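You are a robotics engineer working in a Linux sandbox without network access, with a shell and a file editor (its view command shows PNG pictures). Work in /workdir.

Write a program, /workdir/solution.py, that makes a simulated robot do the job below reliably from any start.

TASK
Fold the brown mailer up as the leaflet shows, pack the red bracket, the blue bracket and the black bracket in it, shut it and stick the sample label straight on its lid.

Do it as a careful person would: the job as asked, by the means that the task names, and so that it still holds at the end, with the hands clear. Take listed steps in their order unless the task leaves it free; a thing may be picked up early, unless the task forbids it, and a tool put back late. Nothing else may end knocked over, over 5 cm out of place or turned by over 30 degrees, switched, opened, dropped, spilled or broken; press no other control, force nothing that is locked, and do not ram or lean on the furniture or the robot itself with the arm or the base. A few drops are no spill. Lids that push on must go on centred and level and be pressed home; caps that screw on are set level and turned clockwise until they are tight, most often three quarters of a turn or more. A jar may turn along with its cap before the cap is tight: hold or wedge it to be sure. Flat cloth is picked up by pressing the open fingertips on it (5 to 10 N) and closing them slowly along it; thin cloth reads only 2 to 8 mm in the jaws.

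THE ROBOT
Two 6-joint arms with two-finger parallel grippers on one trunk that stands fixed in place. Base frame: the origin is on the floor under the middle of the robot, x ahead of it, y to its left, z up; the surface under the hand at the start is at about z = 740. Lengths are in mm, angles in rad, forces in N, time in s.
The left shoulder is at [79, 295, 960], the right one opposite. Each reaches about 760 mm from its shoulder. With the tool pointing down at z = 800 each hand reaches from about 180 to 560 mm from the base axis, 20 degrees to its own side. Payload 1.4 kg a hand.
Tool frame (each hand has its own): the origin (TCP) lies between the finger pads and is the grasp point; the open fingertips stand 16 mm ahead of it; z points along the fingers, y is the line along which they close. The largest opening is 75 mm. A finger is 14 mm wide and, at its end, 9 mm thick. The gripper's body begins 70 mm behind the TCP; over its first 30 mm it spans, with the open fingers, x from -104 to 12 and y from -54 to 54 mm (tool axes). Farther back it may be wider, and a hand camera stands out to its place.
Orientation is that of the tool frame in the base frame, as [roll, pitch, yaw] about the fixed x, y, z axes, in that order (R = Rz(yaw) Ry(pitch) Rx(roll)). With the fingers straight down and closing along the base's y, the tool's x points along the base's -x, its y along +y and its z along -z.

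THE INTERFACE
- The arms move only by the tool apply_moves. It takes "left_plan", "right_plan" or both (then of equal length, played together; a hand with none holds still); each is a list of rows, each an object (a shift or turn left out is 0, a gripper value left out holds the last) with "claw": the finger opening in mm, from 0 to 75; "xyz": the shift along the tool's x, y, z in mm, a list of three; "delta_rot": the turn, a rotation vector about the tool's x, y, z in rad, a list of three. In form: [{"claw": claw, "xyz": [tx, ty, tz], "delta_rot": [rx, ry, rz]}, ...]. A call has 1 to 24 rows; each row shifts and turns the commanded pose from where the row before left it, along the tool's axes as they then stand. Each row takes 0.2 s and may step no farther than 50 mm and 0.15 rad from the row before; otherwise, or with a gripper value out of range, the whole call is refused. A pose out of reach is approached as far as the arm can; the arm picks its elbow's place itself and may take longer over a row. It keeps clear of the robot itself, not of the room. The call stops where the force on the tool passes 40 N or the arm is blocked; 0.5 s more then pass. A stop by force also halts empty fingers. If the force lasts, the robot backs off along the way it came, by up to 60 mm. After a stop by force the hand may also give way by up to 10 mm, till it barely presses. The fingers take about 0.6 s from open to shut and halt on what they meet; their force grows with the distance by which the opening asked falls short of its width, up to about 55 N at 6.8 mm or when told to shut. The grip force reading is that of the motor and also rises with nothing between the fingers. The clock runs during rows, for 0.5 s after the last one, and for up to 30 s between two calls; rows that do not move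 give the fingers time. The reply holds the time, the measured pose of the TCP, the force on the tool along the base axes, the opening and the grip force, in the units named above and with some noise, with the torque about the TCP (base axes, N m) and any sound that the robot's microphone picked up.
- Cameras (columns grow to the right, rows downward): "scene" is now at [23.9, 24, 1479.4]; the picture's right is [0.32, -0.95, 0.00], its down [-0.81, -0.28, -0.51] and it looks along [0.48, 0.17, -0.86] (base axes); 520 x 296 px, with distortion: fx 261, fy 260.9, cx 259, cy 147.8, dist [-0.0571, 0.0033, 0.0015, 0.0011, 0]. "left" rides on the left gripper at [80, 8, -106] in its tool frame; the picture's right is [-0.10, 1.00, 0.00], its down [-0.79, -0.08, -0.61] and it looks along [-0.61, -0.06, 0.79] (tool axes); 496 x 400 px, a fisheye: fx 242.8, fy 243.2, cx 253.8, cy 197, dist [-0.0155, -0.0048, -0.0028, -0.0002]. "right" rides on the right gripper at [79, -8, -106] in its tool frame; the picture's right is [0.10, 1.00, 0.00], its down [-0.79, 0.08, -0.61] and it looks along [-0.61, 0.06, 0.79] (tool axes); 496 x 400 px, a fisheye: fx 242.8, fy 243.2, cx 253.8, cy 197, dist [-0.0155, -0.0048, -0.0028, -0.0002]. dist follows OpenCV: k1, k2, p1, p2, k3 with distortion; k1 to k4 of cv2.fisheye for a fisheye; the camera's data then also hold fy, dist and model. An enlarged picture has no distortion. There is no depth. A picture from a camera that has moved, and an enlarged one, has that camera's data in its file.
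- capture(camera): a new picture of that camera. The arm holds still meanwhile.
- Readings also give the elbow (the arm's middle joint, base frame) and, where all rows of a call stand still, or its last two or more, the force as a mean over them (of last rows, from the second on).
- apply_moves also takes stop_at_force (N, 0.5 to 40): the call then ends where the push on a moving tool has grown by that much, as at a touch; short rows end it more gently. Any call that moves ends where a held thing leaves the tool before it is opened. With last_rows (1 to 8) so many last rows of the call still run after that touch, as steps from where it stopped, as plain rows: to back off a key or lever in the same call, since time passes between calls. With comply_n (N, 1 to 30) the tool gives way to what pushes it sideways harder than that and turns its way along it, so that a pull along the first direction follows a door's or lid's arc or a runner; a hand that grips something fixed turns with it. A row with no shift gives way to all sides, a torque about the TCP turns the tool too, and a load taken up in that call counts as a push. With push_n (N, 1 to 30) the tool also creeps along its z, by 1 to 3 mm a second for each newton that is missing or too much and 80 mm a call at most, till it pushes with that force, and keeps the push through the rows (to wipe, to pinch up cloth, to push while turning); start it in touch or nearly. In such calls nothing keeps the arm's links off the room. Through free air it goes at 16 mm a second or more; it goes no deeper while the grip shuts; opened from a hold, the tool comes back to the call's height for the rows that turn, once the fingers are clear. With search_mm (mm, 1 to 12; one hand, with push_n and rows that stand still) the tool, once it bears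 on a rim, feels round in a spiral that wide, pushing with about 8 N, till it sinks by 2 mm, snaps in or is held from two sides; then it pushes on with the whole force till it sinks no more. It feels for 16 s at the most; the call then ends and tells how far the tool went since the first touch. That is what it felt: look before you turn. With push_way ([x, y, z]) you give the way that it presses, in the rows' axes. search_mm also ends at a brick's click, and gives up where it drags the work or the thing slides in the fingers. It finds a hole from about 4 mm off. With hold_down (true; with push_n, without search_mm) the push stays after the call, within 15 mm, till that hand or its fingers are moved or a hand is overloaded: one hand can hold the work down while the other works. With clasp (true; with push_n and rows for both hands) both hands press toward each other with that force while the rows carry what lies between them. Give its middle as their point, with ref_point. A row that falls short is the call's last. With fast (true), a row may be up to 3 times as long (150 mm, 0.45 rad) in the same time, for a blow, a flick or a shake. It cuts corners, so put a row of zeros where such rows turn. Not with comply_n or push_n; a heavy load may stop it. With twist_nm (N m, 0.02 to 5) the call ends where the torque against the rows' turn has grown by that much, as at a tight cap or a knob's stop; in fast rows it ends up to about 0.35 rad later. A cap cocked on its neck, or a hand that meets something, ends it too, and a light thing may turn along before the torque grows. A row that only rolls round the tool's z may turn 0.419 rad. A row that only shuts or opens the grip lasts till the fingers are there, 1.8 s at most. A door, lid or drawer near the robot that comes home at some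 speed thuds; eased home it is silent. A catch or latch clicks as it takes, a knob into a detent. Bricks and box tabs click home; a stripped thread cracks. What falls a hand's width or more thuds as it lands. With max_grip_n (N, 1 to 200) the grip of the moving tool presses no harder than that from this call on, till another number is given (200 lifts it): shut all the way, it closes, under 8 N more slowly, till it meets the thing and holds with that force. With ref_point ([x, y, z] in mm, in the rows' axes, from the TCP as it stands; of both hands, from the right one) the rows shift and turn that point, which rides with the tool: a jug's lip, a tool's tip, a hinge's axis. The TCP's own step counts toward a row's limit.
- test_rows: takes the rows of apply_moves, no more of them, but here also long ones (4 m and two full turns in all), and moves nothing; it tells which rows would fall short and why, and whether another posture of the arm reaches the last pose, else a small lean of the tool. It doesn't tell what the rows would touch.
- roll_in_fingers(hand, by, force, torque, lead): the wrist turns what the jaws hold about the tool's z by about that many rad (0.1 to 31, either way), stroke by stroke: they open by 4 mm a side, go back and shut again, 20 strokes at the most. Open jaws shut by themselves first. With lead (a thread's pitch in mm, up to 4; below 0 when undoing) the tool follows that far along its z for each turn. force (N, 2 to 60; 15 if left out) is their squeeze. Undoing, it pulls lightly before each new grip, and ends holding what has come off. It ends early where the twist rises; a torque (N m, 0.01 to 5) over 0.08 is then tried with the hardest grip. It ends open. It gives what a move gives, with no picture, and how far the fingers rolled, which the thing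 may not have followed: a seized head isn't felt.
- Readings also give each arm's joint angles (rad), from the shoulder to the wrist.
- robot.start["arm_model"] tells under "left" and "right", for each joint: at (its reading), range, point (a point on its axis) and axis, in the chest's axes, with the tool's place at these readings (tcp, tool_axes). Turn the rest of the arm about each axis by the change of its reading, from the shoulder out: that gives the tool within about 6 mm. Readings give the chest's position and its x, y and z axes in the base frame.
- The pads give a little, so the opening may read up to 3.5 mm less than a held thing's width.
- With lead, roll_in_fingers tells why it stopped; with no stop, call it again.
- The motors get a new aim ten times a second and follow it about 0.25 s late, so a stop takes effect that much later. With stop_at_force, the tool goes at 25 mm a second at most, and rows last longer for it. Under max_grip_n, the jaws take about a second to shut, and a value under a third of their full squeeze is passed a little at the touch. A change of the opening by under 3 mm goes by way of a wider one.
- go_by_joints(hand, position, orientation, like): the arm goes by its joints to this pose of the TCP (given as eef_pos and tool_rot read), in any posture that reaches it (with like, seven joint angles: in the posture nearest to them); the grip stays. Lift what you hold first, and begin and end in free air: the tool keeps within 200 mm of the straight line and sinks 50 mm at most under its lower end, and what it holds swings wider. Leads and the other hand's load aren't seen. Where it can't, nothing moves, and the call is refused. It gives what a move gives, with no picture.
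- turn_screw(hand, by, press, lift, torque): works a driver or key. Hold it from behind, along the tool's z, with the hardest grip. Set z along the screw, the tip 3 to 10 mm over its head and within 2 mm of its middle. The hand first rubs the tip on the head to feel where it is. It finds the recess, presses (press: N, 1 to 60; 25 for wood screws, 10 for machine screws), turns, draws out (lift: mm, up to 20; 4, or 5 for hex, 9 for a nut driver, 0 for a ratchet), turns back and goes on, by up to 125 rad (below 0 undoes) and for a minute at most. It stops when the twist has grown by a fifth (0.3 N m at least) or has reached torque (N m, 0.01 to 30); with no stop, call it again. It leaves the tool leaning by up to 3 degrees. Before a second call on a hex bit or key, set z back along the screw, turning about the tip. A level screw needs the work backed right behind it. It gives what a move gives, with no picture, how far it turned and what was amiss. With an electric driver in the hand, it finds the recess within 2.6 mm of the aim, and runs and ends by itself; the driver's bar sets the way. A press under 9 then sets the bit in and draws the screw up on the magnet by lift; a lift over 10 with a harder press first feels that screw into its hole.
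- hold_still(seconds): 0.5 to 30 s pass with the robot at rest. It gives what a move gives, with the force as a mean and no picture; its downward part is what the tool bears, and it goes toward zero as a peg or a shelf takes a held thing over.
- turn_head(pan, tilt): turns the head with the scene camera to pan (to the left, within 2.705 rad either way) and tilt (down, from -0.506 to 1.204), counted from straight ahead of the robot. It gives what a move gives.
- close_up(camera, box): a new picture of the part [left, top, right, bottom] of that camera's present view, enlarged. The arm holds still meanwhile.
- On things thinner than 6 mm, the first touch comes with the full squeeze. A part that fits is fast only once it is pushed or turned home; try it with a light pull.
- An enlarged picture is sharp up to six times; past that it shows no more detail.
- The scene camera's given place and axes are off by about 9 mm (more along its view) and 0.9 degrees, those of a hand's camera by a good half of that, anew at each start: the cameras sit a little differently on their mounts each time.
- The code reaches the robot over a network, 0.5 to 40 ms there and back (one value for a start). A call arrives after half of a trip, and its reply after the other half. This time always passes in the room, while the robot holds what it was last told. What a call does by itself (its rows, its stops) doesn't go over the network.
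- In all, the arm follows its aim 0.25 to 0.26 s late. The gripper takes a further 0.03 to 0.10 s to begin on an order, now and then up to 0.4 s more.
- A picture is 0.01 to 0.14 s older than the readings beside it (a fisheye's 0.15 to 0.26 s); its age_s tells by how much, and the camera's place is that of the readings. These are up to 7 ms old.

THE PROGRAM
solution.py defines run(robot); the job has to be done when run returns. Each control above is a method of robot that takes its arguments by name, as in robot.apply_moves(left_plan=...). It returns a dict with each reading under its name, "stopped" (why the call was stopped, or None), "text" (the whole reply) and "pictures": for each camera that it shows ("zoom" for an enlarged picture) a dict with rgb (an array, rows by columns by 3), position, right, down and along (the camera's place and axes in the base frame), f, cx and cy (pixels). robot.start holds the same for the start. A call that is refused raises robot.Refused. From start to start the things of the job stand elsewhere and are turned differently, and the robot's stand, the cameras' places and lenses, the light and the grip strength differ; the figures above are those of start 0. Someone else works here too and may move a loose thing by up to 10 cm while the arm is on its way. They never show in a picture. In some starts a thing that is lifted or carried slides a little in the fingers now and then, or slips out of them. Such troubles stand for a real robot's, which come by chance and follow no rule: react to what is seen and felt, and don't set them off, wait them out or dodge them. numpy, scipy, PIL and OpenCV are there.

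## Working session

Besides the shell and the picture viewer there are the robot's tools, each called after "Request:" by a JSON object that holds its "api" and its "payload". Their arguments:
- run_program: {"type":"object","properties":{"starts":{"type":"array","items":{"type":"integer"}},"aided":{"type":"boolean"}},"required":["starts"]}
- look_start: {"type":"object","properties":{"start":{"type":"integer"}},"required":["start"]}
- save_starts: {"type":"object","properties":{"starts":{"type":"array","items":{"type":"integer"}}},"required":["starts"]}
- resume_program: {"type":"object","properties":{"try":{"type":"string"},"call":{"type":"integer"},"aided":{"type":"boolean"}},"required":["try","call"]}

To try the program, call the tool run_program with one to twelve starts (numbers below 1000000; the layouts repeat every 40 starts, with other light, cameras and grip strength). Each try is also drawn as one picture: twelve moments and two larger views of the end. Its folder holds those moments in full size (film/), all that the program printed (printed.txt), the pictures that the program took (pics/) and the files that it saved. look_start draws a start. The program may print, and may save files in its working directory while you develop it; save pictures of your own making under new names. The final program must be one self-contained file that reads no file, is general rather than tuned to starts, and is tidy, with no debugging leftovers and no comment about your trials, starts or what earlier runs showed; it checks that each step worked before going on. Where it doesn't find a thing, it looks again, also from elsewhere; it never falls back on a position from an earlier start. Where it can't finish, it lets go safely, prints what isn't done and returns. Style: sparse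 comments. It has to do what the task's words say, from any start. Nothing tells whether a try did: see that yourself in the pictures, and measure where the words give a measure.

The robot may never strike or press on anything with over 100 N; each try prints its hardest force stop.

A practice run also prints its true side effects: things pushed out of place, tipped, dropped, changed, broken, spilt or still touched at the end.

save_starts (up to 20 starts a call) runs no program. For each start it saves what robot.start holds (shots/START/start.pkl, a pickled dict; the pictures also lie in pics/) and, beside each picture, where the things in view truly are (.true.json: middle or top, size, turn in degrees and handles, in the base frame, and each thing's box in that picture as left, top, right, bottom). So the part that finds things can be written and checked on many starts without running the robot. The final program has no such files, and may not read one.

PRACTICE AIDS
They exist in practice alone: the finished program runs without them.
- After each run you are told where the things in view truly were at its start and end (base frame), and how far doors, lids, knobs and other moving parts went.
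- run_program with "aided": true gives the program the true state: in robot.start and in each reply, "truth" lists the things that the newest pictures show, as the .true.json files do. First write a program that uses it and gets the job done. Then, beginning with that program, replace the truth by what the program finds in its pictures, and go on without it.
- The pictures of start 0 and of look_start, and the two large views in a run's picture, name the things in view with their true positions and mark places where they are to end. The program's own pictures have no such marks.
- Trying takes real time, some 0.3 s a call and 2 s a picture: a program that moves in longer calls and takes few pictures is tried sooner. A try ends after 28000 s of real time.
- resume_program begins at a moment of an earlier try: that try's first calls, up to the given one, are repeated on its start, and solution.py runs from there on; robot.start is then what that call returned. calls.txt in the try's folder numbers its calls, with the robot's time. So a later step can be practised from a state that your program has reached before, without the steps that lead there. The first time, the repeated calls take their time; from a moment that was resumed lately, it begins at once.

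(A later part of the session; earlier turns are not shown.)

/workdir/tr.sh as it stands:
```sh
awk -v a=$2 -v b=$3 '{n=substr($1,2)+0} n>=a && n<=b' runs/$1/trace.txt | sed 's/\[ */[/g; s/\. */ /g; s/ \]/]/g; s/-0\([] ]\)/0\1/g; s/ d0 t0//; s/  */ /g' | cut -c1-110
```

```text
truly, at the start (base frame, mm): brown mailer middle [478.0, 246.0, 741.0], turned -131.0 degrees; red bracket middle [532.0, -75.0, 758.0], turned -164.0 degrees; brown mailer inside top [481.0, 243.0, 743.0], turned -131.0 degrees; blue bracket middle [468.0, -211.0, 758.0], turned 18.0 degrees; black bracket middle [440.0, -72.0, 758.0], turned -155.0 degrees; sample label middle [678.0, -155.0, 815.0], turned -101.0 degrees; brown mailer right wall top middle [377.0, 128.0, 741.0], turned to 0.0 degrees (shut 90.0, open 0.0); brown mailer right front ear middle [339.0, 214.0, 741.0], turned to -0.0 degrees (shut 90.0, open 0.0); brown mailer right outer wall middle [398.0, 153.0, 741.0], turned to -0.0 degrees (shut 90.0, open 0.0); brown mailer right inner wall middle [356.0, 104.0, 741.0], turned to 0.0 degrees (shut 90.0, open 0.0); brown mailer right back ear middle [467.0, 104.0, 741.0], turned to 0.0 degrees (shut 90.0, open 0.0); brown mailer front wall middle [413.0, 301.0, 741.0], turned to 0.0 degrees (shut 90.0, open 0.0); brown mailer back wall middle [543.0, 190.0, 741.0], turned to -0.0 degrees (shut 90.0, open 0.0); pallet bracket middle [470.0, -427.0, 762.0], turned -90.0 degrees; pallet bracket middle [470.0, -481.0, 762.0], turned -87.0 degrees; brown mailer right lid wing middle [539.0, 56.0, 741.0], turned to 0.0 degrees (shut 90.0, open 0.0)
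truly, at the end (base frame, mm): brown mailer middle [441.0, 114.0, 741.0], turned -99.0 degrees; red bracket middle [538.0, -85.0, 758.0], turned -162.0 degrees; brown mailer inside top [445.0, 114.0, 743.0], turned -99.0 degrees; blue bracket middle [468.0, -211.0, 758.0], turned 18.0 degrees; black bracket middle [391.0, -297.0, 758.0], turned -49.0 degrees; sample label middle [678.0, -155.0, 815.0], turned -101.0 degrees; brown mailer left inner wall middle [458.0, 224.0, 813.0], turned to 62.6 degrees (shut 90.0, open 0.0); brown mailer left wall top middle [461.0, 243.0, 790.0], turned to 22.5 degrees (shut 90.0, open 0.0); brown mailer left front ear middle [422.0, 212.0, 771.0], turned to 82.8 degrees (shut 90.0, open 0.0); brown mailer left lid wing middle [527.0, 195.0, 856.0], turned to 57.2 degrees (shut 90.0, open 0.0); pallet bracket middle [470.0, -373.0, 762.0], turned -93.0 degrees; brown mailer left outer wall middle [458.0, 224.0, 764.0], turned to 51.4 degrees (shut 90.0, open 0.0); pallet bracket middle [470.0, -427.0, 762.0], turned -90.0 degrees; brown mailer front wall middle [382.0, 124.0, 770.0], turned to 85.1 degrees (shut 90.0, open 0.0); brown mailer left back ear middle [496.0, 199.0, 775.0], turned to 85.4 degrees (shut 90.0, open 0.0); brown mailer tuck flap middle [552.0, 96.0, 926.0], turned to -0.4 degrees (shut 90.0, open 0.0)
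truly, parts that move: brown mailer right wall top turns from 90 (shut) to 0 (open) degrees: 0 at the start, 0 to 0.1 on the way, 0 at the end; brown mailer right front ear turns from 90 (shut) to 0 (open) degrees: -0 at the start, -30.7 to -0 on the way, -14.4 at the end; brown mailer right outer wall turns from 90 (shut) to 0 (open) degrees: -0 at the start, -0 to 6.3 on the way, 0.6 at the end; brown mailer right inner wall turns from 90 (shut) to 0 (open) degrees: 0 at the start, -0.1 to 0 on the way, -0.1 at the end; brown mailer right back ear turns from 90 (shut) to 0 (open) degrees: 0 at the start, -32.1 to 12.3 on the way, -11.9 at the end; brown mailer front wall turns from 90 (shut) to 0 (open) degrees: 0 at the start, 0 to 147.6 on the way, 85.1 at the end; brown mailer back wall turns from 90 (shut) to 0 (open) degrees: -0 at the start, -0.2 to 146.3 on the way, 73 at the end; brown mailer right lid wing turns from 90 (shut) to 0 (open) degrees: 0 at the start, -21.9 to 7.2 on the way, -8.2 at the end

start 52: the program ran to its end; ended at 1887 s after 989 calls; force stops 0; side effects: none; picture: runs/134_start52/film.png
truly, at the start (base frame, mm): brown mailer middle [531.0, 77.0, 741.0], turned 11.0 degrees; red bracket middle [478.0, -102.0, 758.0], turned -43.0 degrees; brown mailer inside top [530.0, 81.0, 743.0], turned 11.0 degrees; blue bracket middle [538.0, -336.0, 758.0], turned 37.0 degrees; black bracket middle [399.0, -252.0, 758.0], turned 38.0 degrees; sample label middle [617.0, -220.0, 815.0], turned -89.0 degrees; brown mailer left inner wall middle [347.0, 41.0, 741.0], turned to 0.0 degrees (shut 90.0, open 0.0); brown mailer left back ear middle [402.0, 138.0, 741.0], turned to 0.0 degrees (shut 90.0, open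 0.0); brown mailer left wall top middle [379.0, 47.0, 741.0], turned to 0.0 degrees (shut 90.0, open 0.0); brown mailer left outer wall middle [410.0, 54.0, 741.0], turned to -0.0 degrees (shut 90.0, open 0.0); pallet bracket middle [420.0, -531.0, 762.0], turned -87.0 degrees; brown mailer left lid wing middle [396.0, 225.0, 741.0], turned to 0.0 degrees (shut 90.0, open 0.0); pallet bracket middle [420.0, -477.0, 762.0], turned -90.0 degrees; brown mailer left front ear middle [434.0, -28.0, 741.0], turned to -0.0 degrees (shut 90.0, open 0.0); pallet bracket middle [420.0, -423.0, 762.0], turned -93.0 degrees; brown mailer back wall middle [514.0, 161.0, 741.0], turned to -0.0 degrees (shut 90.0, open 0.0)
truly, at the end (base frame, mm): sample label middle [497.0, 190.0, 799.0], turned 19.0 degrees; brown mailer right wall top middle [428.0, 174.0, 800.0], turned to 80.3 degrees (shut 90.0, open 0.0); brown mailer right front ear middle [417.0, 207.0, 772.0], turned to 89.5 degrees (shut 90.0, open 0.0); pallet bracket middle [420.0, -423.0, 762.0], turned -93.0 degrees; brown mailer right inner wall middle [432.0, 175.0, 772.0], turned to 98.9 degrees (shut 90.0, open 0.0); brown mailer right outer wall middle [425.0, 173.0, 771.0], turned to 89.6 degrees (shut 90.0, open 0.0); brown mailer right lid wing middle [442.0, 174.0, 776.0], turned to 103.2 degrees (shut 90.0, open 0.0); brown mailer front wall middle [495.0, 259.0, 770.0], turned to 83.7 degrees (shut 90.0, open 0.0); brown mailer tuck flap middle [497.0, 252.0, 769.0], turned to 84.0 degrees (shut 90.0, open 0.0); pallet bracket middle [420.0, -477.0, 762.0], turned -90.0 degrees; brown mailer lid middle [515.0, 199.0, 797.0], turned to 94.9 degrees (shut 90.0, open 0.0); pallet bracket middle [420.0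, -531.0, 762.0], turned -87.0 degrees; pallet bracket middle [520.0, -423.0, 762.0], turned -88.0 degrees; shallow bracket tray middle [470.0, -477.0, 747.0], turned -90.0 degrees; pallet bracket middle [520.0, -477.0, 762.0], turned -92.0 degrees; brown mailer left wall top middle [599.0, 232.0, 800.0], turned to 83.9 degrees (shut 90.0, open 0.0)
truly, parts that move: brown mailer left inner wall turns from 90 (shut) to 0 (open) degrees: 0 at the start, -6.8 to 110.8 on the way, 95.4 at the end; brown mailer left back ear turns from 90 (shut) to 0 (open) degrees: 0 at the start, -23.2 to 148.8 on the way, 89.5 at the end; brown mailer left wall top turns from 90 (shut) to 0 (open) degrees: 0 at the start, -0.1 to 95.9 on the way, 83.9 at the end; brown mailer left outer wall turns from 90 (shut) to 0 (open) degrees: -0 at the start, -0 to 90.7 on the way, 89.5 at the end; brown mailer left lid wing turns from 90 (shut) to 0 (open) degrees: 0 at the start, 0 to 172 on the way, 103.2 at the end; brown mailer left front ear turns from 90 (shut) to 0 (open) degrees: -0 at the start, -21.3 to 144.5 on the way, 89.4 at the end; brown mailer back wall turns from 90 (shut) to 0 (open) degrees: -0 at the start, -0.3 to 146.1 on the way, 87.5 at the end; brown mailer tuck flap turns from 90 (shut) to 0 (open) degrees: -0 at the start, -1.4 to 115.9 on the way, 84 at the end

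start 47: the program ran to its end; ended at 3513 s after 1872 calls; force stops 3, the hardest at 40 N; side effects: none; picture: runs/134_start47/film.png
truly, at the start (base frame, mm): brown mailer middle [503.0, 136.0, 741.0], turned -20.0 degrees; red bracket middle [361.0, 7.0, 758.0], turned 73.0 degrees; brown mailer inside top [504.0, 139.0, 743.0], turned -20.0 degrees; blue bracket middle [453.0, -27.0, 758.0], turned 80.0 degrees; black bracket middle [357.0, -282.0, 758.0], turned 65.0 degrees; sample label middle [458.0, -154.0, 815.0], turned -122.0 degrees; brown mailer left front ear middle [366.0, 96.0, 741.0], turned to -0.0 degrees (shut 90.0, open 0.0); brown mailer left inner wall middle [328.0, 200.0, 741.0], turned to 0.0 degrees (shut 90.0, open 0.0); brown mailer left wall top middle [358.0, 189.0, 741.0], turned to 0.0 degrees (shut 90.0, open 0.0); brown mailer left outer wall middle [388.0, 178.0, 741.0], turned to -0.0 degrees (shut 90.0, open 0.0); label feeder middle [494.0, -176.0, 777.0], turned -122.0 degrees; brown mailer left back ear middle [424.0, 254.0, 741.0], turned to 0.0 degrees (shut 90.0, open 0.0); brown mailer front wall middle [474.0, 56.0, 741.0], turned to 0.0 degrees (shut 90.0, open 0.0); brown mailer back wall middle [532.0, 216.0, 741.0], turned to -0.0 degrees (shut 90.0, open 0.0); pallet bracket middle [420.0, -373.0, 762.0], turned -93.0 degrees; brown mailer left lid wing middle [465.0, 331.0, 741.0], turned to 0.0 degrees (shut 90.0, open 0.0)
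truly, at the end (base frame, mm): brown mailer middle [430.0, 119.0, 741.0], turned -97.0 degrees; red bracket middle [338.0, -137.0, 758.0], turned 90.0 degrees; brown mailer inside top [434.0, 118.0, 743.0], turned -97.0 degrees; blue bracket middle [471.0, -303.0, 758.0], turned 90.0 degrees; black bracket middle [357.0, -282.0, 758.0], turned 65.0 degrees; sample label middle [458.0, -154.0, 815.0], turned -122.0 degrees; brown mailer left inner wall middle [451.0, 276.0, 805.0], turned to 6.7 degrees (shut 90.0, open 0.0); brown mailer left lid wing middle [514.0, 212.0, 854.0], turned to 7.8 degrees (shut 90.0, open 0.0); brown mailer left wall top middle [448.0, 261.0, 778.0], turned to 19.0 degrees (shut 90.0, open 0.0); brown mailer left front ear middle [407.0, 214.0, 772.0], turned to 86.6 degrees (shut 90.0, open 0.0); pallet bracket middle [420.0, -373.0, 762.0], turned -93.0 degrees; brown mailer tuck flap middle [517.0, 108.0, 932.0], turned to -1.3 degrees (shut 90.0, open 0.0); brown mailer left outer wall middle [445.0, 235.0, 758.0], turned to 35.0 degrees (shut 90.0, open 0.0); pallet bracket middle [420.0, -427.0, 762.0], turned -90.0 degrees; brown mailer left back ear middle [478.0, 206.0, 773.0], turned to 83.0 degrees (shut 90.0, open 0.0); brown mailer front wall middle [371.0, 127.0, 770.0], turned to 83.7 degrees (shut 90.0, open 0.0)
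truly, parts that move: brown mailer left front ear turns from 90 (shut) to 0 (open) degrees: -0 at the start, -23.6 to 147.4 on the way, 86.6 at the end; brown mailer left inner wall turns from 90 (shut) to 0 (open) degrees: 0 at the start, -19.5 to 129 on the way, 6.7 at the end; brown mailer left wall top turns from 90 (shut) to 0 (open) degrees: 0 at the start, -0.1 to 80.1 on the way, 19 at the end; brown mailer left outer wall turns from 90 (shut) to 0 (open) degrees: -0 at the start, -0 to 90.6 on the way, 35 at the end; brown mailer left back ear turns from 90 (shut) to 0 (open) degrees: 0 at the start, -25.7 to 141.5 on the way, 83 at the end; brown mailer front wall turns from 90 (shut) to 0 (open) degrees: 0 at the start, 0 to 144.9 on the way, 83.7 at the end; brown mailer back wall turns from 90 (shut) to 0 (open) degrees: -0 at the start, -0.6 to 146.9 on the way, 81.3 at the end; brown mailer left lid wing turns from 90 (shut) to 0 (open) degrees: 0 at the start, 0 to 20.5 on the way, 7.8 at the end

start 53: the program ran to its end; ended at 3230 s after 1674 calls; force stops 2, the hardest at 40 N; side effects: none; picture: runs/134_start53/film.png
truly, at the start (base frame, mm): brown mailer middle [378.0, 186.0, 741.0], turned -81.0 degrees; red bracket middle [474.0, -72.0, 758.0], turned -11.0 degrees; brown mailer inside top [382.0, 187.0, 743.0], turned -81.0 degrees; blue bracket middle [312.0, -95.0, 758.0], turned -91.0 degrees; black bracket middle [350.0, -219.0, 758.0], turned 17.0 degrees; sample label middle [532.0, -51.0, 815.0], turned -83.0 degrees; pallet bracket middle [370.0, -431.0, 762.0], turned -87.0 degrees; pallet bracket middle [370.0, -377.0, 762.0], turned -90.0 degrees; brown mailer front wall middle [293.0,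 174.0, 741.0], turned to 0.0 degrees (shut 90.0, open 0.0); brown mailer right front ear middle [312.0, 60.0, 741.0], turned to -0.0 degrees (shut 90.0, open 0.0); pallet bracket middle [370.0, -323.0, 762.0], turned -93.0 degrees; brown mailer right outer wall middle [396.0, 65.0, 741.0], turned to -0.0 degrees (shut 90.0, open 0.0); shallow bracket tray middle [420.0, -377.0, 747.0], turned -90.0 degrees; brown mailer right wall top middle [401.0, 33.0, 741.0], turned to 0.0 degrees (shut 90.0, open 0.0); pallet bracket middle [470.0, -431.0, 762.0], turned -89.0 degrees; brown mailer left front ear middle [277.0, 287.0, 741.0], turned to -0.0 degrees (shut 90.0, open 0.0)
truly, at the end (base frame, mm): brown mailer middle [427.0, 157.0, 741.0], turned -100.0 degrees; red bracket middle [479.0, -74.0, 758.0], turned -10.0 degrees; brown mailer inside top [430.0, 156.0, 743.0], turned -100.0 degrees; blue bracket middle [312.0, -95.0, 758.0], turned -91.0 degrees; black bracket middle [350.0, -219.0, 758.0], turned 17.0 degrees; sample label middle [532.0, -51.0, 815.0], turned -83.0 degrees; brown mailer left inner wall middle [454.0, 314.0, 804.0], turned to 5.7 degrees (shut 90.0, open 0.0); brown mailer left lid wing middle [509.0, 240.0, 856.0], turned to 49.0 degrees (shut 90.0, open 0.0); brown mailer left front ear middle [406.0, 254.0, 773.0], turned to 84.8 degrees (shut 90.0, open 0.0); pallet bracket middle [370.0, -323.0, 762.0], turned -93.0 degrees; pallet bracket middle [370.0, -377.0, 762.0], turned -90.0 degrees; brown mailer left wall top middle [451.0, 298.0, 777.0], turned to 19.3 degrees (shut 90.0, open 0.0); brown mailer tuck flap middle [527.0, 139.0, 929.0], turned to -0.5 degrees (shut 90.0, open 0.0); pallet bracket middle [370.0, -431.0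, 762.0], turned -87.0 degrees; brown mailer left outer wall middle [447.0, 272.0, 758.0], turned to 34.2 degrees (shut 90.0, open 0.0); brown mailer front wall middle [366.0, 167.0, 770.0], turned to 79.4 degrees (shut 90.0, open 0.0)
truly, parts that move: brown mailer front wall turns from 90 (shut) to 0 (open) degrees: 0 at the start, 0 to 134.1 on the way, 79.4 at the end; brown mailer right front ear turns from 90 (shut) to 0 (open) degrees: -0 at the start, -1.2 to -0 on the way, -0.1 at the end; brown mailer right outer wall turns from 90 (shut) to 0 (open) degrees: -0 at the start, -0 to 2.6 on the way, 0.4 at the end; brown mailer right wall top turns from 90 (shut) to 0 (open) degrees: 0 at the start, -0.1 to 1.3 on the way, 0.5 at the end; brown mailer left front ear turns from 90 (shut) to 0 (open) degrees: -0 at the start, -0.1 to 144.1 on the way, 84.8 at the end; brown mailer left wall top turns from 90 (shut) to 0 (open) degrees: 0 at the start, 0 to 75.9 on the way, 19.3 at the end; brown mailer left inner wall turns from 90 (shut) to 0 (open) degrees: 0 at the start, -16.5 to 123.9 on the way, 5.7 at the end; brown mailer left outer wall turns from 90 (shut) to 0 (open) degrees: -0 at the start, -0 to 90.5 on the way, 34.2 at the end

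start 76: the program ran to its end; ended at 1285 s after 720 calls; force stops 1, the hardest at 40 N; side effects: none; picture: runs/134_start76/film.png
truly, at the start (base frame, mm): brown mailer middle [458.0, 269.0, 741.0], turned -71.0 degrees; red bracket middle [422.0, -191.0, 758.0], turned 90.0 degrees; brown mailer inside top [462.0, 270.0, 743.0], turned -71.0 degrees; blue bracket middle [647.0, 26.0, 758.0], turned 36.0 degrees; black bracket middle [378.0, -39.0, 758.0], turned -154.0 degrees; sample label middle [601.0, -104.0, 815.0], turned -82.0 degrees; brown mailer front wall middle [378.0, 241.0, 741.0], turned to 0.0 degrees (shut 90.0, open 0.0); brown mailer right front ear middle [416.0, 133.0, 741.0], turned to -0.0 degrees (shut 90.0, open 0.0); brown mailer right outer wall middle [498.0, 153.0, 741.0], turned to -0.0 degrees (shut 90.0, open 0.0); brown mailer right wall top middle [509.0, 122.0, 741.0], turned to 0.0 degrees (shut 90.0, open 0.0); brown mailer left front ear middle [341.0, 350.0, 741.0], turned to -0.0 degrees (shut 90.0, open 0.0); brown mailer right inner wall middle [519.0, 92.0, 741.0], turned to 0.0 degrees (shut 90.0, open 0.0); brown mailer back wall middle [539.0, 296.0, 741.0], turned to -0.0 degrees (shut 90.0, open 0.0); brown mailer left outer wall middle [418.0, 384.0, 741.0], turned to -0.0 degrees (shut 90.0, open 0.0); brown mailer right back ear middle [575.0, 187.0, 741.0], turned to 0.0 degrees (shut 90.0, open 0.0); pallet bracket middle [470.0, -381.0, 762.0], turned -87.0 degrees
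truly, at the end (base frame, mm): brown mailer middle [461.0, 78.0, 741.0], turned -60.0 degrees; red bracket middle [456.0, 86.0, 761.0], turned 122.0 degrees; brown mailer inside top [465.0, 80.0, 743.0], turned -60.0 degrees; blue bracket middle [647.0, 26.0, 758.0], turned 36.0 degrees; black bracket middle [437.0, 126.0, 761.0], turned -58.0 degrees; sample label middle [601.0, -104.0, 815.0], turned -82.0 degrees; brown mailer left lid wing middle [467.0, 201.0, 855.0], turned to 0.6 degrees (shut 90.0, open 0.0); brown mailer tuck flap middle [525.0, 115.0, 934.0], turned to 0.0 degrees (shut 90.0, open 0.0); pallet bracket middle [470.0, -327.0, 762.0], turned -90.0 degrees; brown mailer left wall top middle [416.0, 157.0, 800.0], turned to 82.3 degrees (shut 90.0, open 0.0); pallet bracket middle [470.0, -381.0, 762.0], turned -87.0 degrees; pallet bracket middle [470.0, -273.0, 762.0], turned -93.0 degrees; brown mailer left outer wall middle [415.0, 160.0, 771.0], turned to 89.5 degrees (shut 90.0, open 0.0); brown mailer left inner wall middle [418.0, 153.0, 772.0], turned to 96.9 degrees (shut 90.0, open 0.0); brown mailer left front ear middle [387.0, 140.0, 771.0], turned to 89.4 degrees (shut 90.0, open 0.0); brown mailer lid middle [519.0, 111.0, 854.0], turned to -0.6 degrees (shut 90.0, open 0.0)
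truly, parts that move: brown mailer front wall turns from 90 (shut) to 0 (open) degrees: 0 at the start, 0 to 143.5 on the way, 84.9 at the end; brown mailer right front ear turns from 90 (shut) to 0 (open) degrees: -0 at the start, -15 to 126.2 on the way, 89.5 at the end; brown mailer right outer wall turns from 90 (shut) to 0 (open) degrees: -0 at the start, -0.1 to 91.7 on the way, 89.6 at the end; brown mailer right wall top turns from 90 (shut) to 0 (open) degrees: 0 at the start, -0.1 to 89.5 on the way, 79.3 at the end; brown mailer left front ear turns from 90 (shut) to 0 (open) degrees: -0 at the start, -15 to 140.3 on the way, 89.4 at the end; brown mailer right inner wall turns from 90 (shut) to 0 (open) degrees: 0 at the start, -4.4 to 109.1 on the way, 99.9 at the end; brown mailer back wall turns from 90 (shut) to 0 (open) degrees: -0 at the start, -0.1 to 146.4 on the way, 85.3 at the end; brown mailer left outer wall turns from 90 (shut) to 0 (open) degrees: -0 at the start, -0.1 to 90.4 on the way, 89.5 at the end

start 59: the program ran to its end; ended at 1751 s after 911 calls; force stops 0; side effects: none; picture: runs/134_start59/film.png
truly, at the start (base frame, mm): brown mailer middle [438.0, 272.0, 741.0], turned 53.0 degrees; red bracket middle [323.0, 24.0, 758.0], turned -176.0 degrees; brown mailer inside top [435.0, 274.0, 743.0], turned 53.0 degrees; blue bracket middle [432.0, 50.0, 758.0], turned -67.0 degrees; black bracket middle [338.0, -126.0, 758.0], turned 156.0 degrees; sample label middle [495.0, -103.0, 815.0], turned -57.0 degrees; brown mailer left back ear middle [302.0, 231.0, 741.0], turned to 0.0 degrees (shut 90.0, open 0.0); brown mailer left inner wall middle [325.0, 123.0, 741.0], turned to 0.0 degrees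 (shut 90.0, open 0.0); brown mailer left outer wall middle [364.0, 174.0, 741.0], turned to -0.0 degrees (shut 90.0, open 0.0); brown mailer left lid wing middle [240.0, 292.0, 741.0], turned to 0.0 degrees (shut 90.0, open 0.0); brown mailer back wall middle [370.0, 323.0, 741.0], turned to -0.0 degrees (shut 90.0, open 0.0); brown mailer left wall top middle [344.0, 148.0, 741.0], turned to 0.0 degrees (shut 90.0, open 0.0); pallet bracket middle [370.0, -223.0, 762.0], turned -93.0 degrees; brown mailer lid middle [303.0, 374.0, 741.0], turned to -0.0 degrees (shut 90.0, open 0.0); brown mailer left front ear middle [436.0, 129.0, 741.0], turned to -0.0 degrees (shut 90.0, open 0.0); label feeder middle [531.0, -80.0, 777.0], turned -57.0 degrees
truly, at the end (base frame, mm): brown mailer middle [385.0, 253.0, 741.0], turned -81.0 degrees; red bracket middle [304.0, -60.0, 758.0], turned -51.0 degrees; brown mailer inside top [389.0, 254.0, 743.0], turned -81.0 degrees; blue bracket middle [424.0, -140.0, 758.0], turned -90.0 degrees; black bracket middle [338.0, -126.0, 758.0], turned 156.0 degrees; sample label middle [495.0, -103.0, 815.0], turned -57.0 degrees; brown mailer tuck flap middle [465.0, 266.0, 933.0], turned to 0.0 degrees (shut 90.0, open 0.0); brown mailer left lid wing middle [438.0, 366.0, 855.0], turned to -0.7 degrees (shut 90.0, open 0.0); brown mailer lid middle [454.0, 265.0, 854.0], turned to -2.0 degrees (shut 90.0, open 0.0); brown mailer left wall top middle [370.0, 342.0, 800.0], turned to 80.4 degrees (shut 90.0, open 0.0); brown mailer right lid wing middle [447.0, 179.0, 857.0], turned to 86.0 degrees (shut 90.0, open 0.0); brown mailer left front ear middle [336.0, 336.0, 772.0], turned to 89.4 degrees (shut 90.0, open 0.0); brown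 mailer left inner wall middle [371.0, 338.0, 772.0], turned to 98.8 degrees (shut 90.0, open 0.0); brown mailer left outer wall middle [370.0, 345.0, 771.0], turned to 89.5 degrees (shut 90.0, open 0.0); pallet bracket middle [370.0, -331.0, 762.0], turned -87.0 degrees; brown mailer left back ear middle [404.0, 348.0, 772.0], turned to 89.4 degrees (shut 90.0, open 0.0)
truly, parts that move: brown mailer left back ear turns from 90 (shut) to 0 (open) degrees: 0 at the start, -26.8 to 139.9 on the way, 89.4 at the end; brown mailer left inner wall turns from 90 (shut) to 0 (open) degrees: 0 at the start, -3.2 to 109.1 on the way, 98.8 at the end; brown mailer left outer wall turns from 90 (shut) to 0 (open) degrees: -0 at the start, -0 to 90.5 on the way, 89.5 at the end; brown mailer left lid wing turns from 90 (shut) to 0 (open) degrees: 0 at the start, -0.7 to 11.7 on the way, -0.7 at the end; brown mailer back wall turns from 90 (shut) to 0 (open) degrees: -0 at the start, -0.5 to 147.3 on the way, 84.1 at the end; brown mailer left wall top turns from 90 (shut) to 0 (open) degrees: 0 at the start, -0.1 to 94.2 on the way, 80.4 at the end; brown mailer lid turns from 90 (shut) to 0 (open) degrees: -0 at the start, -2.9 to 1.6 on the way, -2 at the end; brown mailer left front ear turns from 90 (shut) to 0 (open) degrees: -0 at the start, -20.3 to 143.6 on the way, 89.4 at the end
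```

```bash
cd /workdir; for s in 41 42 47; do python3 lg.py 134:$s | cut -c1-330 | awk '/^tuck_ears/{f=1} f' | head -16; echo; done
```

```text
tuck_ears lef #396 1066s; place (400 230 -90) 13 ['12', '10'] 26s; #428 front=82 lfe=85; #431 lo=0 rw=-9; #439 back=81 li=-3 lbe=86
raise_flap lef #447 1251s; place (420 155 -100) 15 ['15'] 8s; #451 rw=-7; #485 lt=19 li=36 rw=-10; #499 lo=40 lt=6 li=19 rt=1
close_side lef #507 1422s; place stay 16 [] 2s; #529 front=85 back=87; #568 (429 162 -98) d14 lo=72 lt=36 li=57; ERR#568 lo:72/52 li:57/76 pose(425 144 -98); #576 (425 145 -98) d18 front=82 lo=50 li=68
raise_flap lef #576 1630s; place stay 12 ['12'] 4s; #580 rw=-7; unfurl left room -4; [589] right forearm leant 9 N; #595 lo=13 lt=5 li=24; #598 lt=8; #609 lo=33 lt=18 li=9
close_side lef #618 1765s; place stay 13 [] 1s; #634 front=85 lt=15; #670 back=82 tuck=-18 lo=74 lt=50 li=98; ERR#670 lo:74/51 lt:50/31 li:98/24 pose(425 125 -98); #678 (425 125 -96) d21 front=82 back=76 tuck=1 lo=35 li=7; ERR#678 lt:51/31 li:7/25
close_side lef #678 1948s; place (400 155 -100) 15 [] 6s; #714 front=85 back=80 rw=-10; #750 (407 155 -97) d12 lo=52 lt=29 li=70 lbe=90; #758 lbe=85
raise_flap lef #758 2181s; place stay 18 ['16'] 1s; #776 lo=13 lt=7 li=24; #790 lo=35 lt=15 li=11
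close_side lef #798 2291s; place stay 17 [] 1s; #820 back=87; #863 (418 154 -95) d12 tuck=-6 lo=60 lt=48 li=43 lfe=77; ERR#863 lo:60/52 lfe:77/85 lt:48/26 li:43/68 pose(416 144 -96); #871 (415 145 -95) d10 front=81 back=82 tuck=0 lo=49 li=52; ERR#871 lt:47/26 li:52/68
raise_flap lef #871 2478s; place stay 12 ['12'] 3s; #875 lt=45 lfe=80; ERR#882 lt:44/26; #890 lo=13 lt=10 li=19 lfe=85; #904 lo=35 lt=19 li=8
close_side lef #912 2587s; place stay 11 [] 1s; #934 front=85 back=87; [954] (left hand): 40N; #960 (417 142 -87) d21 back=82 lo=52 li=70; #968 front=80 li=72
raise_flap lef #968 2729s; place (420 155 -100) 16 ['16'] 8s; #972 lfe=88; #987 lfe=85; #994 back=80; #1002 lo=14 lt=2 li=25; ERR#1002 lt:2/20 li:25/9; #1005 lt=5; ERR#1005 lt:5/20; #1016 lo=35 lt=17 li=8
close_side lef #1024 2859s; place stay 18 [] 1s; #1046 front=85 back=86(x2); #1064 (412 125 -100) d33 front=79 back=82 lo=48 lt=14 li=34 lfe=81; ERR#1064 lt:14/29 li:34/16; #1073 lo=40 lt=10
close_side lef #1073 2969s; place (420 155 -100) 16 [] 9s; [1074] right joint 4 at its end 10.0
WTT roll left wall over: fingers missed wall; withdraw #1081; #1090 (394 137 -97) d22 back=73 lt=6 li=38 rw=-7; ERR#1090 li:38/16; ERR#1094 lt:6/28 li:38/16
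close_side lef #1094 3026s; place (400 155 -100) 13 [] 3s; #1098 lid=3 rt=-2 rbe=-14; #1110 lw=3; #1113 lid=0; #1132 (395 158 -97) d9 front=85 lo=36 lfe=84; [1149] (right hand): 40N; #1153 back=76 lo=50 lt=27 li=60
raise_flap lef #1161 3163s; place stay 12 ['12'] 1s

tuck_ears lef #299 732s; place (400 180 -100) 18 ['18', '15'] 15s; #332 li=-0 lfe=82; #344 back=80 lt=0 lbe=86; #352 lw=3
raise_flap lef #352 922s; place stay 26 ['16'] 5s; #355 ri=-0; #373 lt=21 li=26; #376 lt=19; #387 lo=39 lt=14 li=12
close_side lef #395 1050s; place stay 16 [] 1s; #417 front=87 back=86 rw=-10; #453 (410 182 -98) d12 back=83 lo=51 lt=36 li=67; #461 front=83
raise_flap lef #461 1238s; place stay 21 ['17'] 2s; #480 lo=13 lt=7 li=25; ERR#480 lt:7/22; #494 lo=34 lt=24 li=5
close_side lef #502 1361s; place stay 18 [] 1s; #524 front=87 lo=28; [538] (left hand): 40N; #542 (403 152 -97) d33 front=79 lo=45 lt=28 li=20; #551 lo=39 lt=25
close_side lef #551 1493s; place (420 180 -100) 18 [] 7s; #567 back=80; #570 rw=-7; #589 (414 183 -98) d8 front=87 back=86 lo=33; #626 (421 179 -93) d14 front=84 back=83 lo=53 lt=29 li=72
raise_flap lef #634 1685s; place stay 10 ['10'] 2s; #644 lw=0; #652 lo=13 lt=12 li=18; #666 lo=33 lt=20 li=8 rw=-10; #688 lo=35
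close_side lef #688 1839s; place stay 12 [] 1s; #710 front=87 back=86 lo=31; #747 (452 174 -96) d32 front=70 back=81 lo=63 lt=82 li=103 lw=5 rfe=-10; ERR#747 li:103/19 lt:82/28; #755 (442 162 -97) d16 lo=42 lw=8 rbe=-15
raise_flap lef #755 2011s; place (420 180 -100) 21 ['18'] 15s; #759 ro=3; #775 (410 174 -100) d12 back=78 lo=38 lt=75; #779 rw=-7; #786 lt=71; ERR#786 li:104/20; #794 lo=16 lt=-2 li=22; ERR#794 li:22/4 lt:-2/21; #797 lt=2; ERR#797 li:22/4 lt:2/21; #808 lo=34 lt=21 li=3
close_side lef #816 2196s; place stay 17 [] 1s; #819 lo=37 lt=19; #838 front=87 back=86 lo=30 lw=10 rw=-10; #875 (414 146 -96) d31 front=79 back=79 lo=44 lt=38 li=12; ERR#875 back:79/67; #883 back=67
close_side lef #883 2374s; place (420 180 -100) 18 [] 5s; #887 li=9 rbe=-12; #902 rw=-7; #921 (415 181 -98) d7 front=87 lo=37 lt=41; #955 (417 186 -98) d5 front=84 tuck=43 lo=56 lt=52 li=36 lbe=83; ERR#955 li:36/59 back:70/84 lt:52/32; #963 (416 179 -98) d7 back=77 tuck=2 lo=50 li=46 lw=13; ERR#963 lt:50/32
raise_flap lef #963 2575s; place stay 21 ['20'] 2s; #974 lt=47; #982 lo=13 lt=5 li=25; #985 lbe=86; #996 lo=34 lt=14 li=11
close_side lef #1004 2675s; place stay 19 [] 1s; #1026 front=87 back=86 lo=28; #1060 front=81 back=74 lo=59 lt=85 li=100; ERR#1060 li:100/26 lt:85/23; #1068 (417 168 -94) d15 lo=37
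raise_flap lef #1068 2820s; place (420 180 -100) 24 ['18'] 4s; #1072 tuck=-2 lo=32 lt=81; #1084 back=71 lo=35 lt=74; #1087 lo=39; #1094 lt=70; ERR#1094 li:102/29; #1102 lo=14 lt=2 li=22; #1116 lo=33 lt=15 li=9
close_side lef #1124 2926s; place stay 17 [] 1s; #1146 front=87 back=86 lo=26; #1182 (429 175 -97) d13 front=79 back=66 tuck=2 lo=62 lt=29 li=148 lbe=83 rw=-10; #1190 (424 164 -97) d11 lo=46 lt=4 li=44; ERR#1190 li:44/28 lt:4/23
close_side lef #1190 3057s; place stay 10 [] 1s; #1193 rw=-8; #1211 front=87 tuck=4 lo=41 lt=9 ro=0(x2); #1230 (429 159 -98) d7 lo=50 lt=19 li=58; #1238 front=84

tuck_ears lef #311 748s; place (500 80 -60) 7 ['-99', '-99'] 147s; #327 (502 196 -76) d4 back=81 lw=3; #330 lbe=-13; #341 front=79; #352 lo=0; tuck_ear left room 0; #360 lfe=87; tuck_ear left room 2; #372 front=82 lbe=82
raise_flap lef #380 1104s; place (520 105 -70) 19 ['2'] 41s; #397 tuck=3; #415 lt=21 li=33; #429 lo=39 lt=11 li=12
close_side lef #437 1300s; place (420 105 -100) -8 [] 97s; #512 (418 105 -97) d5 front=86 back=87; #552 (422 103 -95) d7 tuck=-11 lo=64 lt=43 li=63 lfe=83; ERR#552 lo:64/52 pose(419 92 -95); #560 (419 91 -95) d13 front=82 back=82 tuck=2 lo=49 lbe=79
raise_flap lef #560 1622s; place (480 130 -80) 19 ['10'] 37s; #564 lfe=87; #578 (478 114 -105) d69 lt=41 li=66; ERR#578 6views; #581 front=87; #595 (453 113 -99) d59 lt=38; #612 (453 113 -99) d60; #629 (452 113 -98) d60; #646 (454 111 -99) d61; #660 (476 128 -81) d5 front=84 lt=35; #670 li=71 lfe=89; #678 back=79 lo=12 lt=16 li=
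close_side lef #700 1975s; place (500 130 -80) 7 [] 21s; #736 back=87 lo=23; #773 (508 118 -79) d15 back=81 lo=60 lt=60 li=133; ERR#773 lt:60/27 li:133/16; #782 (513 101 -77) d19 lo=36 lt=39 li=8
close_side lef #782 2214s; no blue bracket in scene; place (420 130 -100) 16 [] 65s; #822 back=78; #844 (414 134 -97) d8 back=87; #882 (419 128 -94) d11 lo=52 lt=25 li=78 rfe=-9
raise_flap lef #890 2474s; place (420 130 -100) 26 ['16'] 6s; #906 (416 129 -100) d4 back=84; #924 lo=13 lt=8 li=21; #938 lo=34 lt=15 li=13; #946 back=81
close_side lef #946 2617s; place stay 16 [] 2s; #968 back=87; #1004 (423 126 -98) d9 lo=71 lt=54 li=131 rfe=-4; ERR#1004 lt:54/31 lo:71/53 li:131/23 back:87/72 pose(420 111 -98); #1012 (419 102 -97) d25 back=73 lo=36 lt=46 li=9 rfe=-9; ERR#1012 lt:46/30 li:9/24
close_side lef #1012 2776s; place stay 14 [] 1s; #1034 back=88; [1043] (left hand): 40N; #1047 lo=53 lt=59 li=123; #1055 back=84 lo=41
raise_flap lef #1055 2871s; place (420 130 -100) 26 ['16'] 8s; #1059 front=86 lt=56 li=120; #1075 lt=58 li=125 lbe=80; ERR#1082 li:126/24; #1090 lo=13 lt=9 li=17 lbe=82 lw=1; #1104 lo=34 lt=16 li=10
close_side lef #1112 2988s; place stay 17 [] 1s; #1128 back=87; #1169 (426 94 -97) d38 front=73 back=81 lt=120 li=64; ERR#1169 lt:120/42 li:64/20 4views; #1177 lt=116; ERR#1177 lt:116/42 li:65/20
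raise_flap lef #1177 3107s; place (420 130 -100) 26 ['16'] 5s; #1193 lt=112; #1196 lt=109 li=66; #1203 li=70 lw=4; ERR#1203 li:70/20; #1211 lo=14 lt=13 li=14; ERR#1211 lt:13/28; #1214 lt=17; #1225 lo=30 lt=25 li=6; #1228 li=3; #1239 lo=34
close_side lef #1247 3244s; place stay 12 [] 1s; #1269 (417 135 -98) d4 front=84 back=88 lo=24; #1307 (425 107 -103) d32 front=74 back=81 lo=44 lt=39 li=12; #1315 lo=41 lt=42 li=9
close_side lef #1315 3399s; place stay 22 [] 1s; #1337 front=83 back=87 lo=37(x2); #1369 (428 92 -102) d16 back=85 lo=51 lt=35 li=66; #1377 (424 94 -104) d7 front=80
raise_flap lef #1377 3540s; place stay 11 ['11'] 2s; #1396 lo=13 lt=8 li=25; #1399 lt=12 li=21; #1410 back=82 lo=36 lt=22 li=6
close_side lef #1418 3640s; place stay 12 [] 1s; #1440 front=86 back=87; #1477 (428 90 -102) d10 back=84 lid=-3 lo=51 lt=27 li=68
```

```bash
cd /workdir; diff <(sed -n '/^def flap(/,/ways to fold and shut/p' keep/src_131/g_ways.py) <(sed -n '/^def flap(/,/ways to fold and shut/p' src/g_ways.py) | cut -c1-170 | grep '^<'; sed -n '/def side_pin/,/^def front_work/p;/    def tuck_ear/,/the brackets$/p' keep/src_131/n_job.py; diff keep/src_131/b_rig.py src/b_rig.py; diff keep/src_131/a_base.py src/a_base.py
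```

```text
< # The trailing finger's place (x, z), the opening, the pushes inward and down.
< CURL = ((229, 22, 75, 0, 0), (228, 0, 75, 0, 5), (207, 0, 75, 2.5, 6), (213, 0, 75, 10, 4), (211, 16, 75, 10, 0),
<         (205, 31, 75, 9, 0), (194, 44, 66, 7, 0), (178, 52, 50, 4, 0), (160, 54, 32, 2, 0), (142, 48, 26, 1.5, 0),
<         (175, 52, 55, 0, 0), (197, 54, 72, 0, 0), (200, 100, 72, 0, 0))
< def curling(box, side, effort=1.0):
<                  rest if x > 170 else NOTHING, push=inward * force * effort - Z * down)
def side_pin(box, hand):
    """Holds the mailer down on one side. A grip on the finished wall is twisted so that it bears the far side down."""
    if box.angles[hand + " inner"] > 85:
        ways, s = clamping(box, hand), SIDES[hand]
        twist = box.pose @ hinge(vec(s * 90, 0, 0), Y, -s * rad(3)) @ inv(box.pose)
        ways.add(twist @ ways.steps[1][0], ways.grip, push=-13 * Z)
        return ways
    return pinning(box, hand, list(product((30, 45, 58, 70), (-20, -5, 10))), 36, [dict.fromkeys(EARS[other(hand)], 86)], 0.3)


def front_work(box):
    def tuck_ear(self, side, name):
        legs = self.approach(lambda: [tucking(self.box, side, name)]).legs
        self.enter(side, legs[1])
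        self.rig.go(side, legs[2:])
        self.rig.wait(6)
        self.rig.go(side, [leg[0] for leg in legs[-2:-5:-1]] + [backed(legs[-4][0], 60)], 8, 0.1, 0)
        self.expect({name: 82})
        self.observe(side)

    def curl(self, side, effort):
        rig, legs = self.rig, self.approach(lambda: [curling(self.box, side, effort)]).legs
        pin = rig[other(side)]
        braced = [(pin.aim, pin.claw, pin.push - leg[2] * (0.6, 0.6, 0)) for leg in legs]
        rig.go(side, legs[1:3], 5, rest=2)
        rig.move(5, 0.07, 1, **{side: legs[3:-3], pin.hand: braced[3:-3]})
        rig.wait(5)
        rig.move(10, 0.07, 0, **{side: legs[-3:], pin.hand: braced[-3:]})
        self.expect({side + " outer": 3, side + " top": 45, side + " inner": 14})
        self.observe(side)

    def lift(self, side):
        legs = self.approach(lambda: [lifting(self.box, side)]).legs
        self.take(side, legs[1], "inner wall")
        self.rig.go(side, legs[2:-2], 5)
        self.rig.wait(6)
        self.rig.go(side, legs[-2], 8, rest=0)
        self.drop(side, 40, 45)
        self.expect({side + " outer": 40, side + " top": 26, side + " inner": 6})
        self.observe(side)

    def nudge_wall(self, side, wall):
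        legs = self.approach(lambda: [nudging(self.box, side, wall)], look=lambda _: None).legs
        self.enter(side, legs[1])
        self.rig.go(side, legs[2], 4, rest=4)
        self.rig.go(side, legs[1::-1], 8, rest=0)
        self.expect({wall: 86}, 6)

    def roll(self, side):
        rig, legs = self.rig, self.approach(lambda: [rolling(self.box, side)]).legs
        self.enter(side, legs[1])
        self.expect({side + " outer": 90, side + " top": 78, side + " inner": 100}, 40)
        for leg in legs[2:len(ROLL)] + legs[len(ROLL):-len(LEAVE)] * 3:
            if self.home(side) or not rig.strive(side, leg, 5):
                break
        rig.go(side, legs[-len(LEAVE):], 8, rest=0)
        self.observe(side)

    def seat(self, side):
        legs = self.approach(lambda: [seating(self.box, side)]).legs
        self.rig.go(side, legs[1:3], 4, rest=5)
        self.rig.go(side, legs[3:], 8, rest=0)

    def home(self, side):
        """Whether both tabs of the side in hand have been heard to click into their slots."""
        self.tabs[side] += self.rig.clicks
        self.rig.clicks = 0
        return self.tabs[side] >= 2

    def rolled(self, side):
        return self.box.angles[side + " outer"] > 80 and self.box.angles[side + " inner"] > 85

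    def close_side(self):
        sides = [side for side in ("right", "left") if side not in self.locked]
        sides = [side for side in sides if max(self.box.angles[name] for name in EARS[side]) > 50] or sides
        side = next((side for side in sides if self.rolled(side)), None)
        try:
            if side is None:
                side = self.make_room(side_work(self.box, sides),
                                      [side_work(self.box, [side]) for side in sides] if len(sides) > 1 else ())
                self.fold_side(side)
            for _ in range(2):
                if self.rolled(side) and not self.home(side):
                    self.seat(side)
        finally:
            if side and self.home(side):
                self.locked.append(side)
                self.box = locked(self.box, side)

    def fold_side(self, side):
        pin = partial(side_pin, hand=other(side))
        pinned = self.pin(lambda: pin(self.box), self.postures(rolling(self.box, side).helped(pin(self.box))))
        for name in EARS[side] * 2:
            if self.box.angles[name] < 65:
                self.tuck_ear(side, name)
        if min(self.box.angles[name] for name in EARS[side]) < 55:
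            raise Failed("an ear doesn't stay in")
        for effort in (1, 1.25, 1.5, None):
            if sum(self.box.angles[name] for name in flap(side)) > 40:
                break
            if not effort:
                raise Failed("a side flap stays flat")
            self.curl(side, effort)
        for least in (22, 33):
            outer, *upper = (self.box.angles[name] for name in flap(side))
            if outer < least and sum(upper) < 85:
                self.lift(side)
        for wall in ("front", "back") * (not self.locked):
            if self.box.angles[wall] < 85 and self.choose([nudging(self.box, side, wall)]).room > -3:
                self.nudge_wall(side, wall)
        self.roll(side)
        self.unpin(other(side), pinned)

    # ------------------------------------------------------------ the brackets
```

```bash
cd /workdir; bash tr.sh 134_start42 395 456; echo; for s in 44 76 52 79 51 59; do python3 lg.py 134:$s | grep -E "^(raise_flap|close_side) lef" | cut -c1-260; echo; done
```

```text
#400 m r [78 -4 14] err [0 1 -3] [0 0 0] w35 6/36 g0 F2 
#401 m r [69 -4 9] err [-1 1 1] [0 0 0] w35 6/36 g0 F3 
#402 m r [73 -7 4] err [3 -2 -4] [0 -1 0] w35 3/36 g0 F12 
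#405 m l [-61 -90 40] err [-1 -3 -1] [0 0 0] w0 0/0 g42 F7 
#406 m l [-59 -63 44] err [1 -2 -1] [-1 0 0] w0 0/0 g42 F1 
#407 m l [-69 -83 90] err [1 3 0] [0 0 0] w0 0/0 g42 F5 
#411 m l [-119 107 128] err [1 4 1] [0 0 0] w0 0/0 g42 F4 
#412 m l [-118 51 132] err [0 1 -1] [1 0 0] w0 0/0 g42 F2 
#413 m l [-125 92 174] err [-1 -1 -2] [0 0 0] w0 0/0 g42 F7 
#419 m l [-205 0 48] err [-1 2 6] [0 0 0] w70 5/70 g0 F3 
#420 m l [-175 -1 40] err [-1 -1 0] [0 0 0] w70 5/70 g0 F3 
#421 m l [-137 -2 39] err [2 -3 -2] [-1 -1 0] w70 5/70 g1 F2 
#422 m l [-124 0 44] err [-8 -1 -1] [-1 0 2] w62 2/62 g0 F6 
#423 m l [-107 6 60] err [-13 4 2] [0 0 3] w49 9/50 g0 F7 
#424 m l [-85 10 62] err [-7 8 0] [1 1 1] w50 3/50 g2 F10 
#425 m l [-78 8 58] err [-3 6 -1] [1 0 0] w50 2/50 g0 F3 
#426 m l [-72 6 51] err [0 3 -3] [0 0 0] w50 2/50 g0 F2 
#427 m l [-72 5 43] err [1 0 -3] [-1 0 0] w47 3/47 g0 F2 
#428 m l [-74 4 31] err [2 -2 -6] [-1 0 0] w40 7/41 g0 F3 
#429 m l [-79 3 21] err [2 -3 -7] [-1 0 0] w31 7/31 g0 F2 
#430 m l [-82 5 14] err [2 -1 -3] [0 0 0] w22 5/24 g5 F4 
#432 m l [-88 6 12] err [4 -1 0] [0 0 -1] w12 2/11 g8 F10 
#433 m l [-85 6 12] err [2 0 -3] [0 1 0] w24 4/24 g1 F1 
#434 m l [-83 6 27] err [4 -1 -6] [0 0 0] w24 4/24 g1 F0 
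#435 m l [-87 5 28] err [6 -2 -5] [-1 -1 -1] w12 8/12 g12 F2 
#436 m l [-89 6 19] err [2 0 2] [0 1 0] w13 9/12 g13 F17 
#437 m l [-85 5 10] err [2 -1 -5] [-1 0 0] w23 9/24 g0 F2 
#438 m l [-88 4 9] err [3 -2 -3] [-1 0 -1] w12 3/11 g8 F4 
#439 m l [-85 5 10] err [2 -1 -6] [-1 0 0] w24 4/24 g0 F3 
#440 m l [-83 5 25] err [4 -1 -8] [-1 0 0] w24 4/24 g1 F2 
#441 m l [-87 5 27] err [6 -1 -6] [-1 -1 -1] w13 3/12 g10 F1 
#442 m l [-89 6 18] err [2 -1 1] [-1 0 -1] w13 4/12 g12 F17 
#443 m l [-86 6 12] err [1 0 -3] [-1 0 0] w24 6/24 g0 F4 
#444 m l [-88 7 11] err [3 1 -1] [0 0 0] w11 9/11 g8 F4 
#445 m l [-85 7 11] err [2 1 -4] [0 0 0] w24 1/24 g1 F5 
#446 m l [-84 6 26] err [3 -1 -7] [-1 0 0] w24 0/24 g0 F1 
#448 m l [-89 5 27] err [4 -1 -6] [-1 0 0] w13 1/12 g6 F3 
#449 m l [-90 5 15] err [1 -1 -2] [-1 1 0] w13 2/12 g7 F11 
#450 m l [-86 5 13] err [1 -1 -2] [0 1 0] w24 4/24 g0 F4 
#451 m l [-79 -15 86] err [-1 2 -2] [0 2 0] w60 2/60 g0 F8 
#454 m r [67 -17 8] err [1 1 0] [0 -1 -1] w35 6/36 g0 F4 
#455 g r [67 -17 8] err [1 1 0] [0 -1 -1] w35 6/36 g0 F2 
#456 m r [100 -26 33] err [7 -7 -4] [-1 -2 0] w35 6/36 g0 F7 

raise_flap lef #385 1037s; place stay 13 ['11'] 4s; #407 lt=39 li=11; #421 back=85 lo=38 lt=26 li=2
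close_side lef #430 1173s; place stay 13 [] 1s; [477] heard: click, click; #480 (470 187 -86) d19 lo=89 lt=97 li=82 lfe=81; ERR#480 lt:97/79 li:82/100 lfe:81/90; #489 lt=79 li=99 lfe=90

raise_flap lef #347 942s; place stay 20 ['20'] 3s; #368 lt=36 li=14; #371 rw=-11; #382 front=81 lo=39 lt=29 li=-3
close_side lef #390 1064s; place stay 20 [] 2s; #412 front=84 back=88; [427] heard: click, click; #430 (464 131 -79) d5 lo=89 lt=81 li=102; #438 li=100 lfe=90 lbe=90

raise_flap lef #359 949s; place stay 16 ['15'] 5s; #380 lt=41 li=11; #394 lo=39 lt=28 li=-2
close_side lef #403 1080s; place stay 15 [] 2s; #425 front=85 back=86; #454 (530 101 -67) d14 lo=89 lt=62 li=125; ERR#454 lt:62/83 li:125/96; #462 lt=80 li=100 lfe=90 lbe=90

raise_flap lef #450 1083s; place (380 105 -120) 8 ['8'] 5s; #466 (379 109 -120) d5 back=79 lfe=82; #477 tuck=3 rw=-7; #488 lt=26 li=12; #491 li=15; #502 lo=38 lt=23 li=1
close_side lef #519 1284s; #540 (379 115 -124) d11; place (380 55 -120) 14 [] 100s; in pin
close_side lef #563 1470s; place (420 105 -110) 8 [] 8s; #579 (416 108 -110) d5 lt=15; #603 front=86 back=86; [623] heard: click, click; #626 (421 103 -109) d8 lo=88 lt=56 li=125 lfe=85; ERR#626 lt:56/80 li:125/99; #635 lt=79 li=99 lfe=90

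raise_flap lef #427 1052s; place (440 130 -80) 9 ['9'] 12s; #442 lw=3; #445 lo=0; #463 lt=20 li=36 rt=3; ERR#463 li:36/50 lt:20/6; ERR#466 li:36/50; #477 front=79 lo=39 lt=16 li=11
close_side lef #485 1225s; place (440 130 -70) 6 [] 4s; #524 front=85 back=88 lo=36; #560 (444 131 -68) d6 front=81 back=83 lo=48 lt=38 li=68 rw=-10; #569 lt=34 lfe=81
raise_flap lef #569 1446s; place (440 155 -80) 27 ['-15'] 56s; #587 lt=32; [591] (right hand): arm was blocked (hand on something outside); #598 (430 200 -80) d45 back=80 tuck=4 li=71 rw=-7; ERR#598 4views; #609 lo=12 lt=13 li=14; in lift
raise_flap lef #627 1651s; place (380 130 -120) 25 ['5'] 46s; #630 tuck=1 lo=15; #646 lfe=78 lw=1; #664 lo=35 lt=21 li=3
close_side lef #673 1832s; place (400 105 -110) 10 [] 5s; #676 rw=-10; #711 front=85 back=87 lo=24; [724] (right hand): arm was blocked; #728 (395 97 -111) d11 front=78 back=79 lo=57 lt=87 li=101 lbe=82; ERR#728 li:101/20 lt:87/27; #737 (389 87 -110) d12 lo=36
raise_flap lef #737 2018s; place (440 155 -80) 24 ['-18'] 41s; #741 back=77; #752 (431 156 -80) d9 lt=72 lw=3; ERR#752 li:98/22 lt:72/27; ERR#763 li:100/22; #771 lo=13 lt=11 li=12; #783 lo=30 lt=21 li=23 rw=-6; #786 lo=24 lbe=85; #797 lo=32 li=7; #806 tuck=3 l
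close_side lef #806 2244s; place (400 130 -110) 13 [] 4s; #844 front=85 lo=23; #880 (396 101 -107) d33 front=78 back=73 lo=41 lt=37 li=21
close_side lef #889 2451s; place (440 130 -70) 6 [] 15s; #893 front=81 lo=43; #896 lt=35; #912 lo=40; #923 (436 132 -69) d5 lt=38; [931] right wrist leant 8 N | (right hand): 40N; [933] right wrist leant 12 N(x14); #948 (441 107 -69) d26 front=85 lo=35 li=25; 
close_side lef #966 2673s; place (380 130 -110) 9 [] 15s; #969 back=70; #981 (391 132 -110) d11 lt=23 li=36; ERR#981 li:36/21 lt:23/38; #984 lo=38 lw=2; ERR#995 lt:22/38; #999 back=73; #1018 back=76; #1054 (379 131 -107) d7 front=82 back=81 tuck=0 lo=52 li=71;
raise_flap lef #1063 2904s; place stay 12 ['7'] 14s; #1067 li=74; #1074 lid=3; #1082 lo=14 lt=3 li=31; #1085 lt=7 li=27 rw=-10; #1096 lo=35 lt=20 li=7; #1105 front=79
close_side lef #1105 3017s; place stay 8 [] 2s; #1109 rw=-7; #1127 front=85 back=87 lo=23; #1165 (375 111 -104) d24 front=79 back=78 lid=-1 lo=36 lt=49 li=25; #1174 lo=29 lt=42 li=29
close_side lef #1174 3157s; place (380 130 -110) 9 [] 3s; #1178 lid=2; #1213 (377 133 -108) d5 front=85 back=87 lo=18; #1250 (385 129 -104) d14 back=84 lo=89 lt=86 li=92 lfe=83; #1256 lt=90 li=89 lw=5; [1258] heard: click, click; #1264 lt=79 li=99 lfe=90 lbe=9

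raise_flap lef #456 1307s; place stay 30 ['17'] 2s; #478 lt=27 li=16; #492 lo=37 lt=20 li=4
close_side lef #501 1434s; place stay 18 [] 3s; #524 (397 211 -97) d9 front=85 back=86 rw=-9; [544] heard: click, click; #547 (402 205 -95) d9 lo=88 lt=88 li=91; #556 back=83 lt=79 li=99 lfe=90 lbe=90
```

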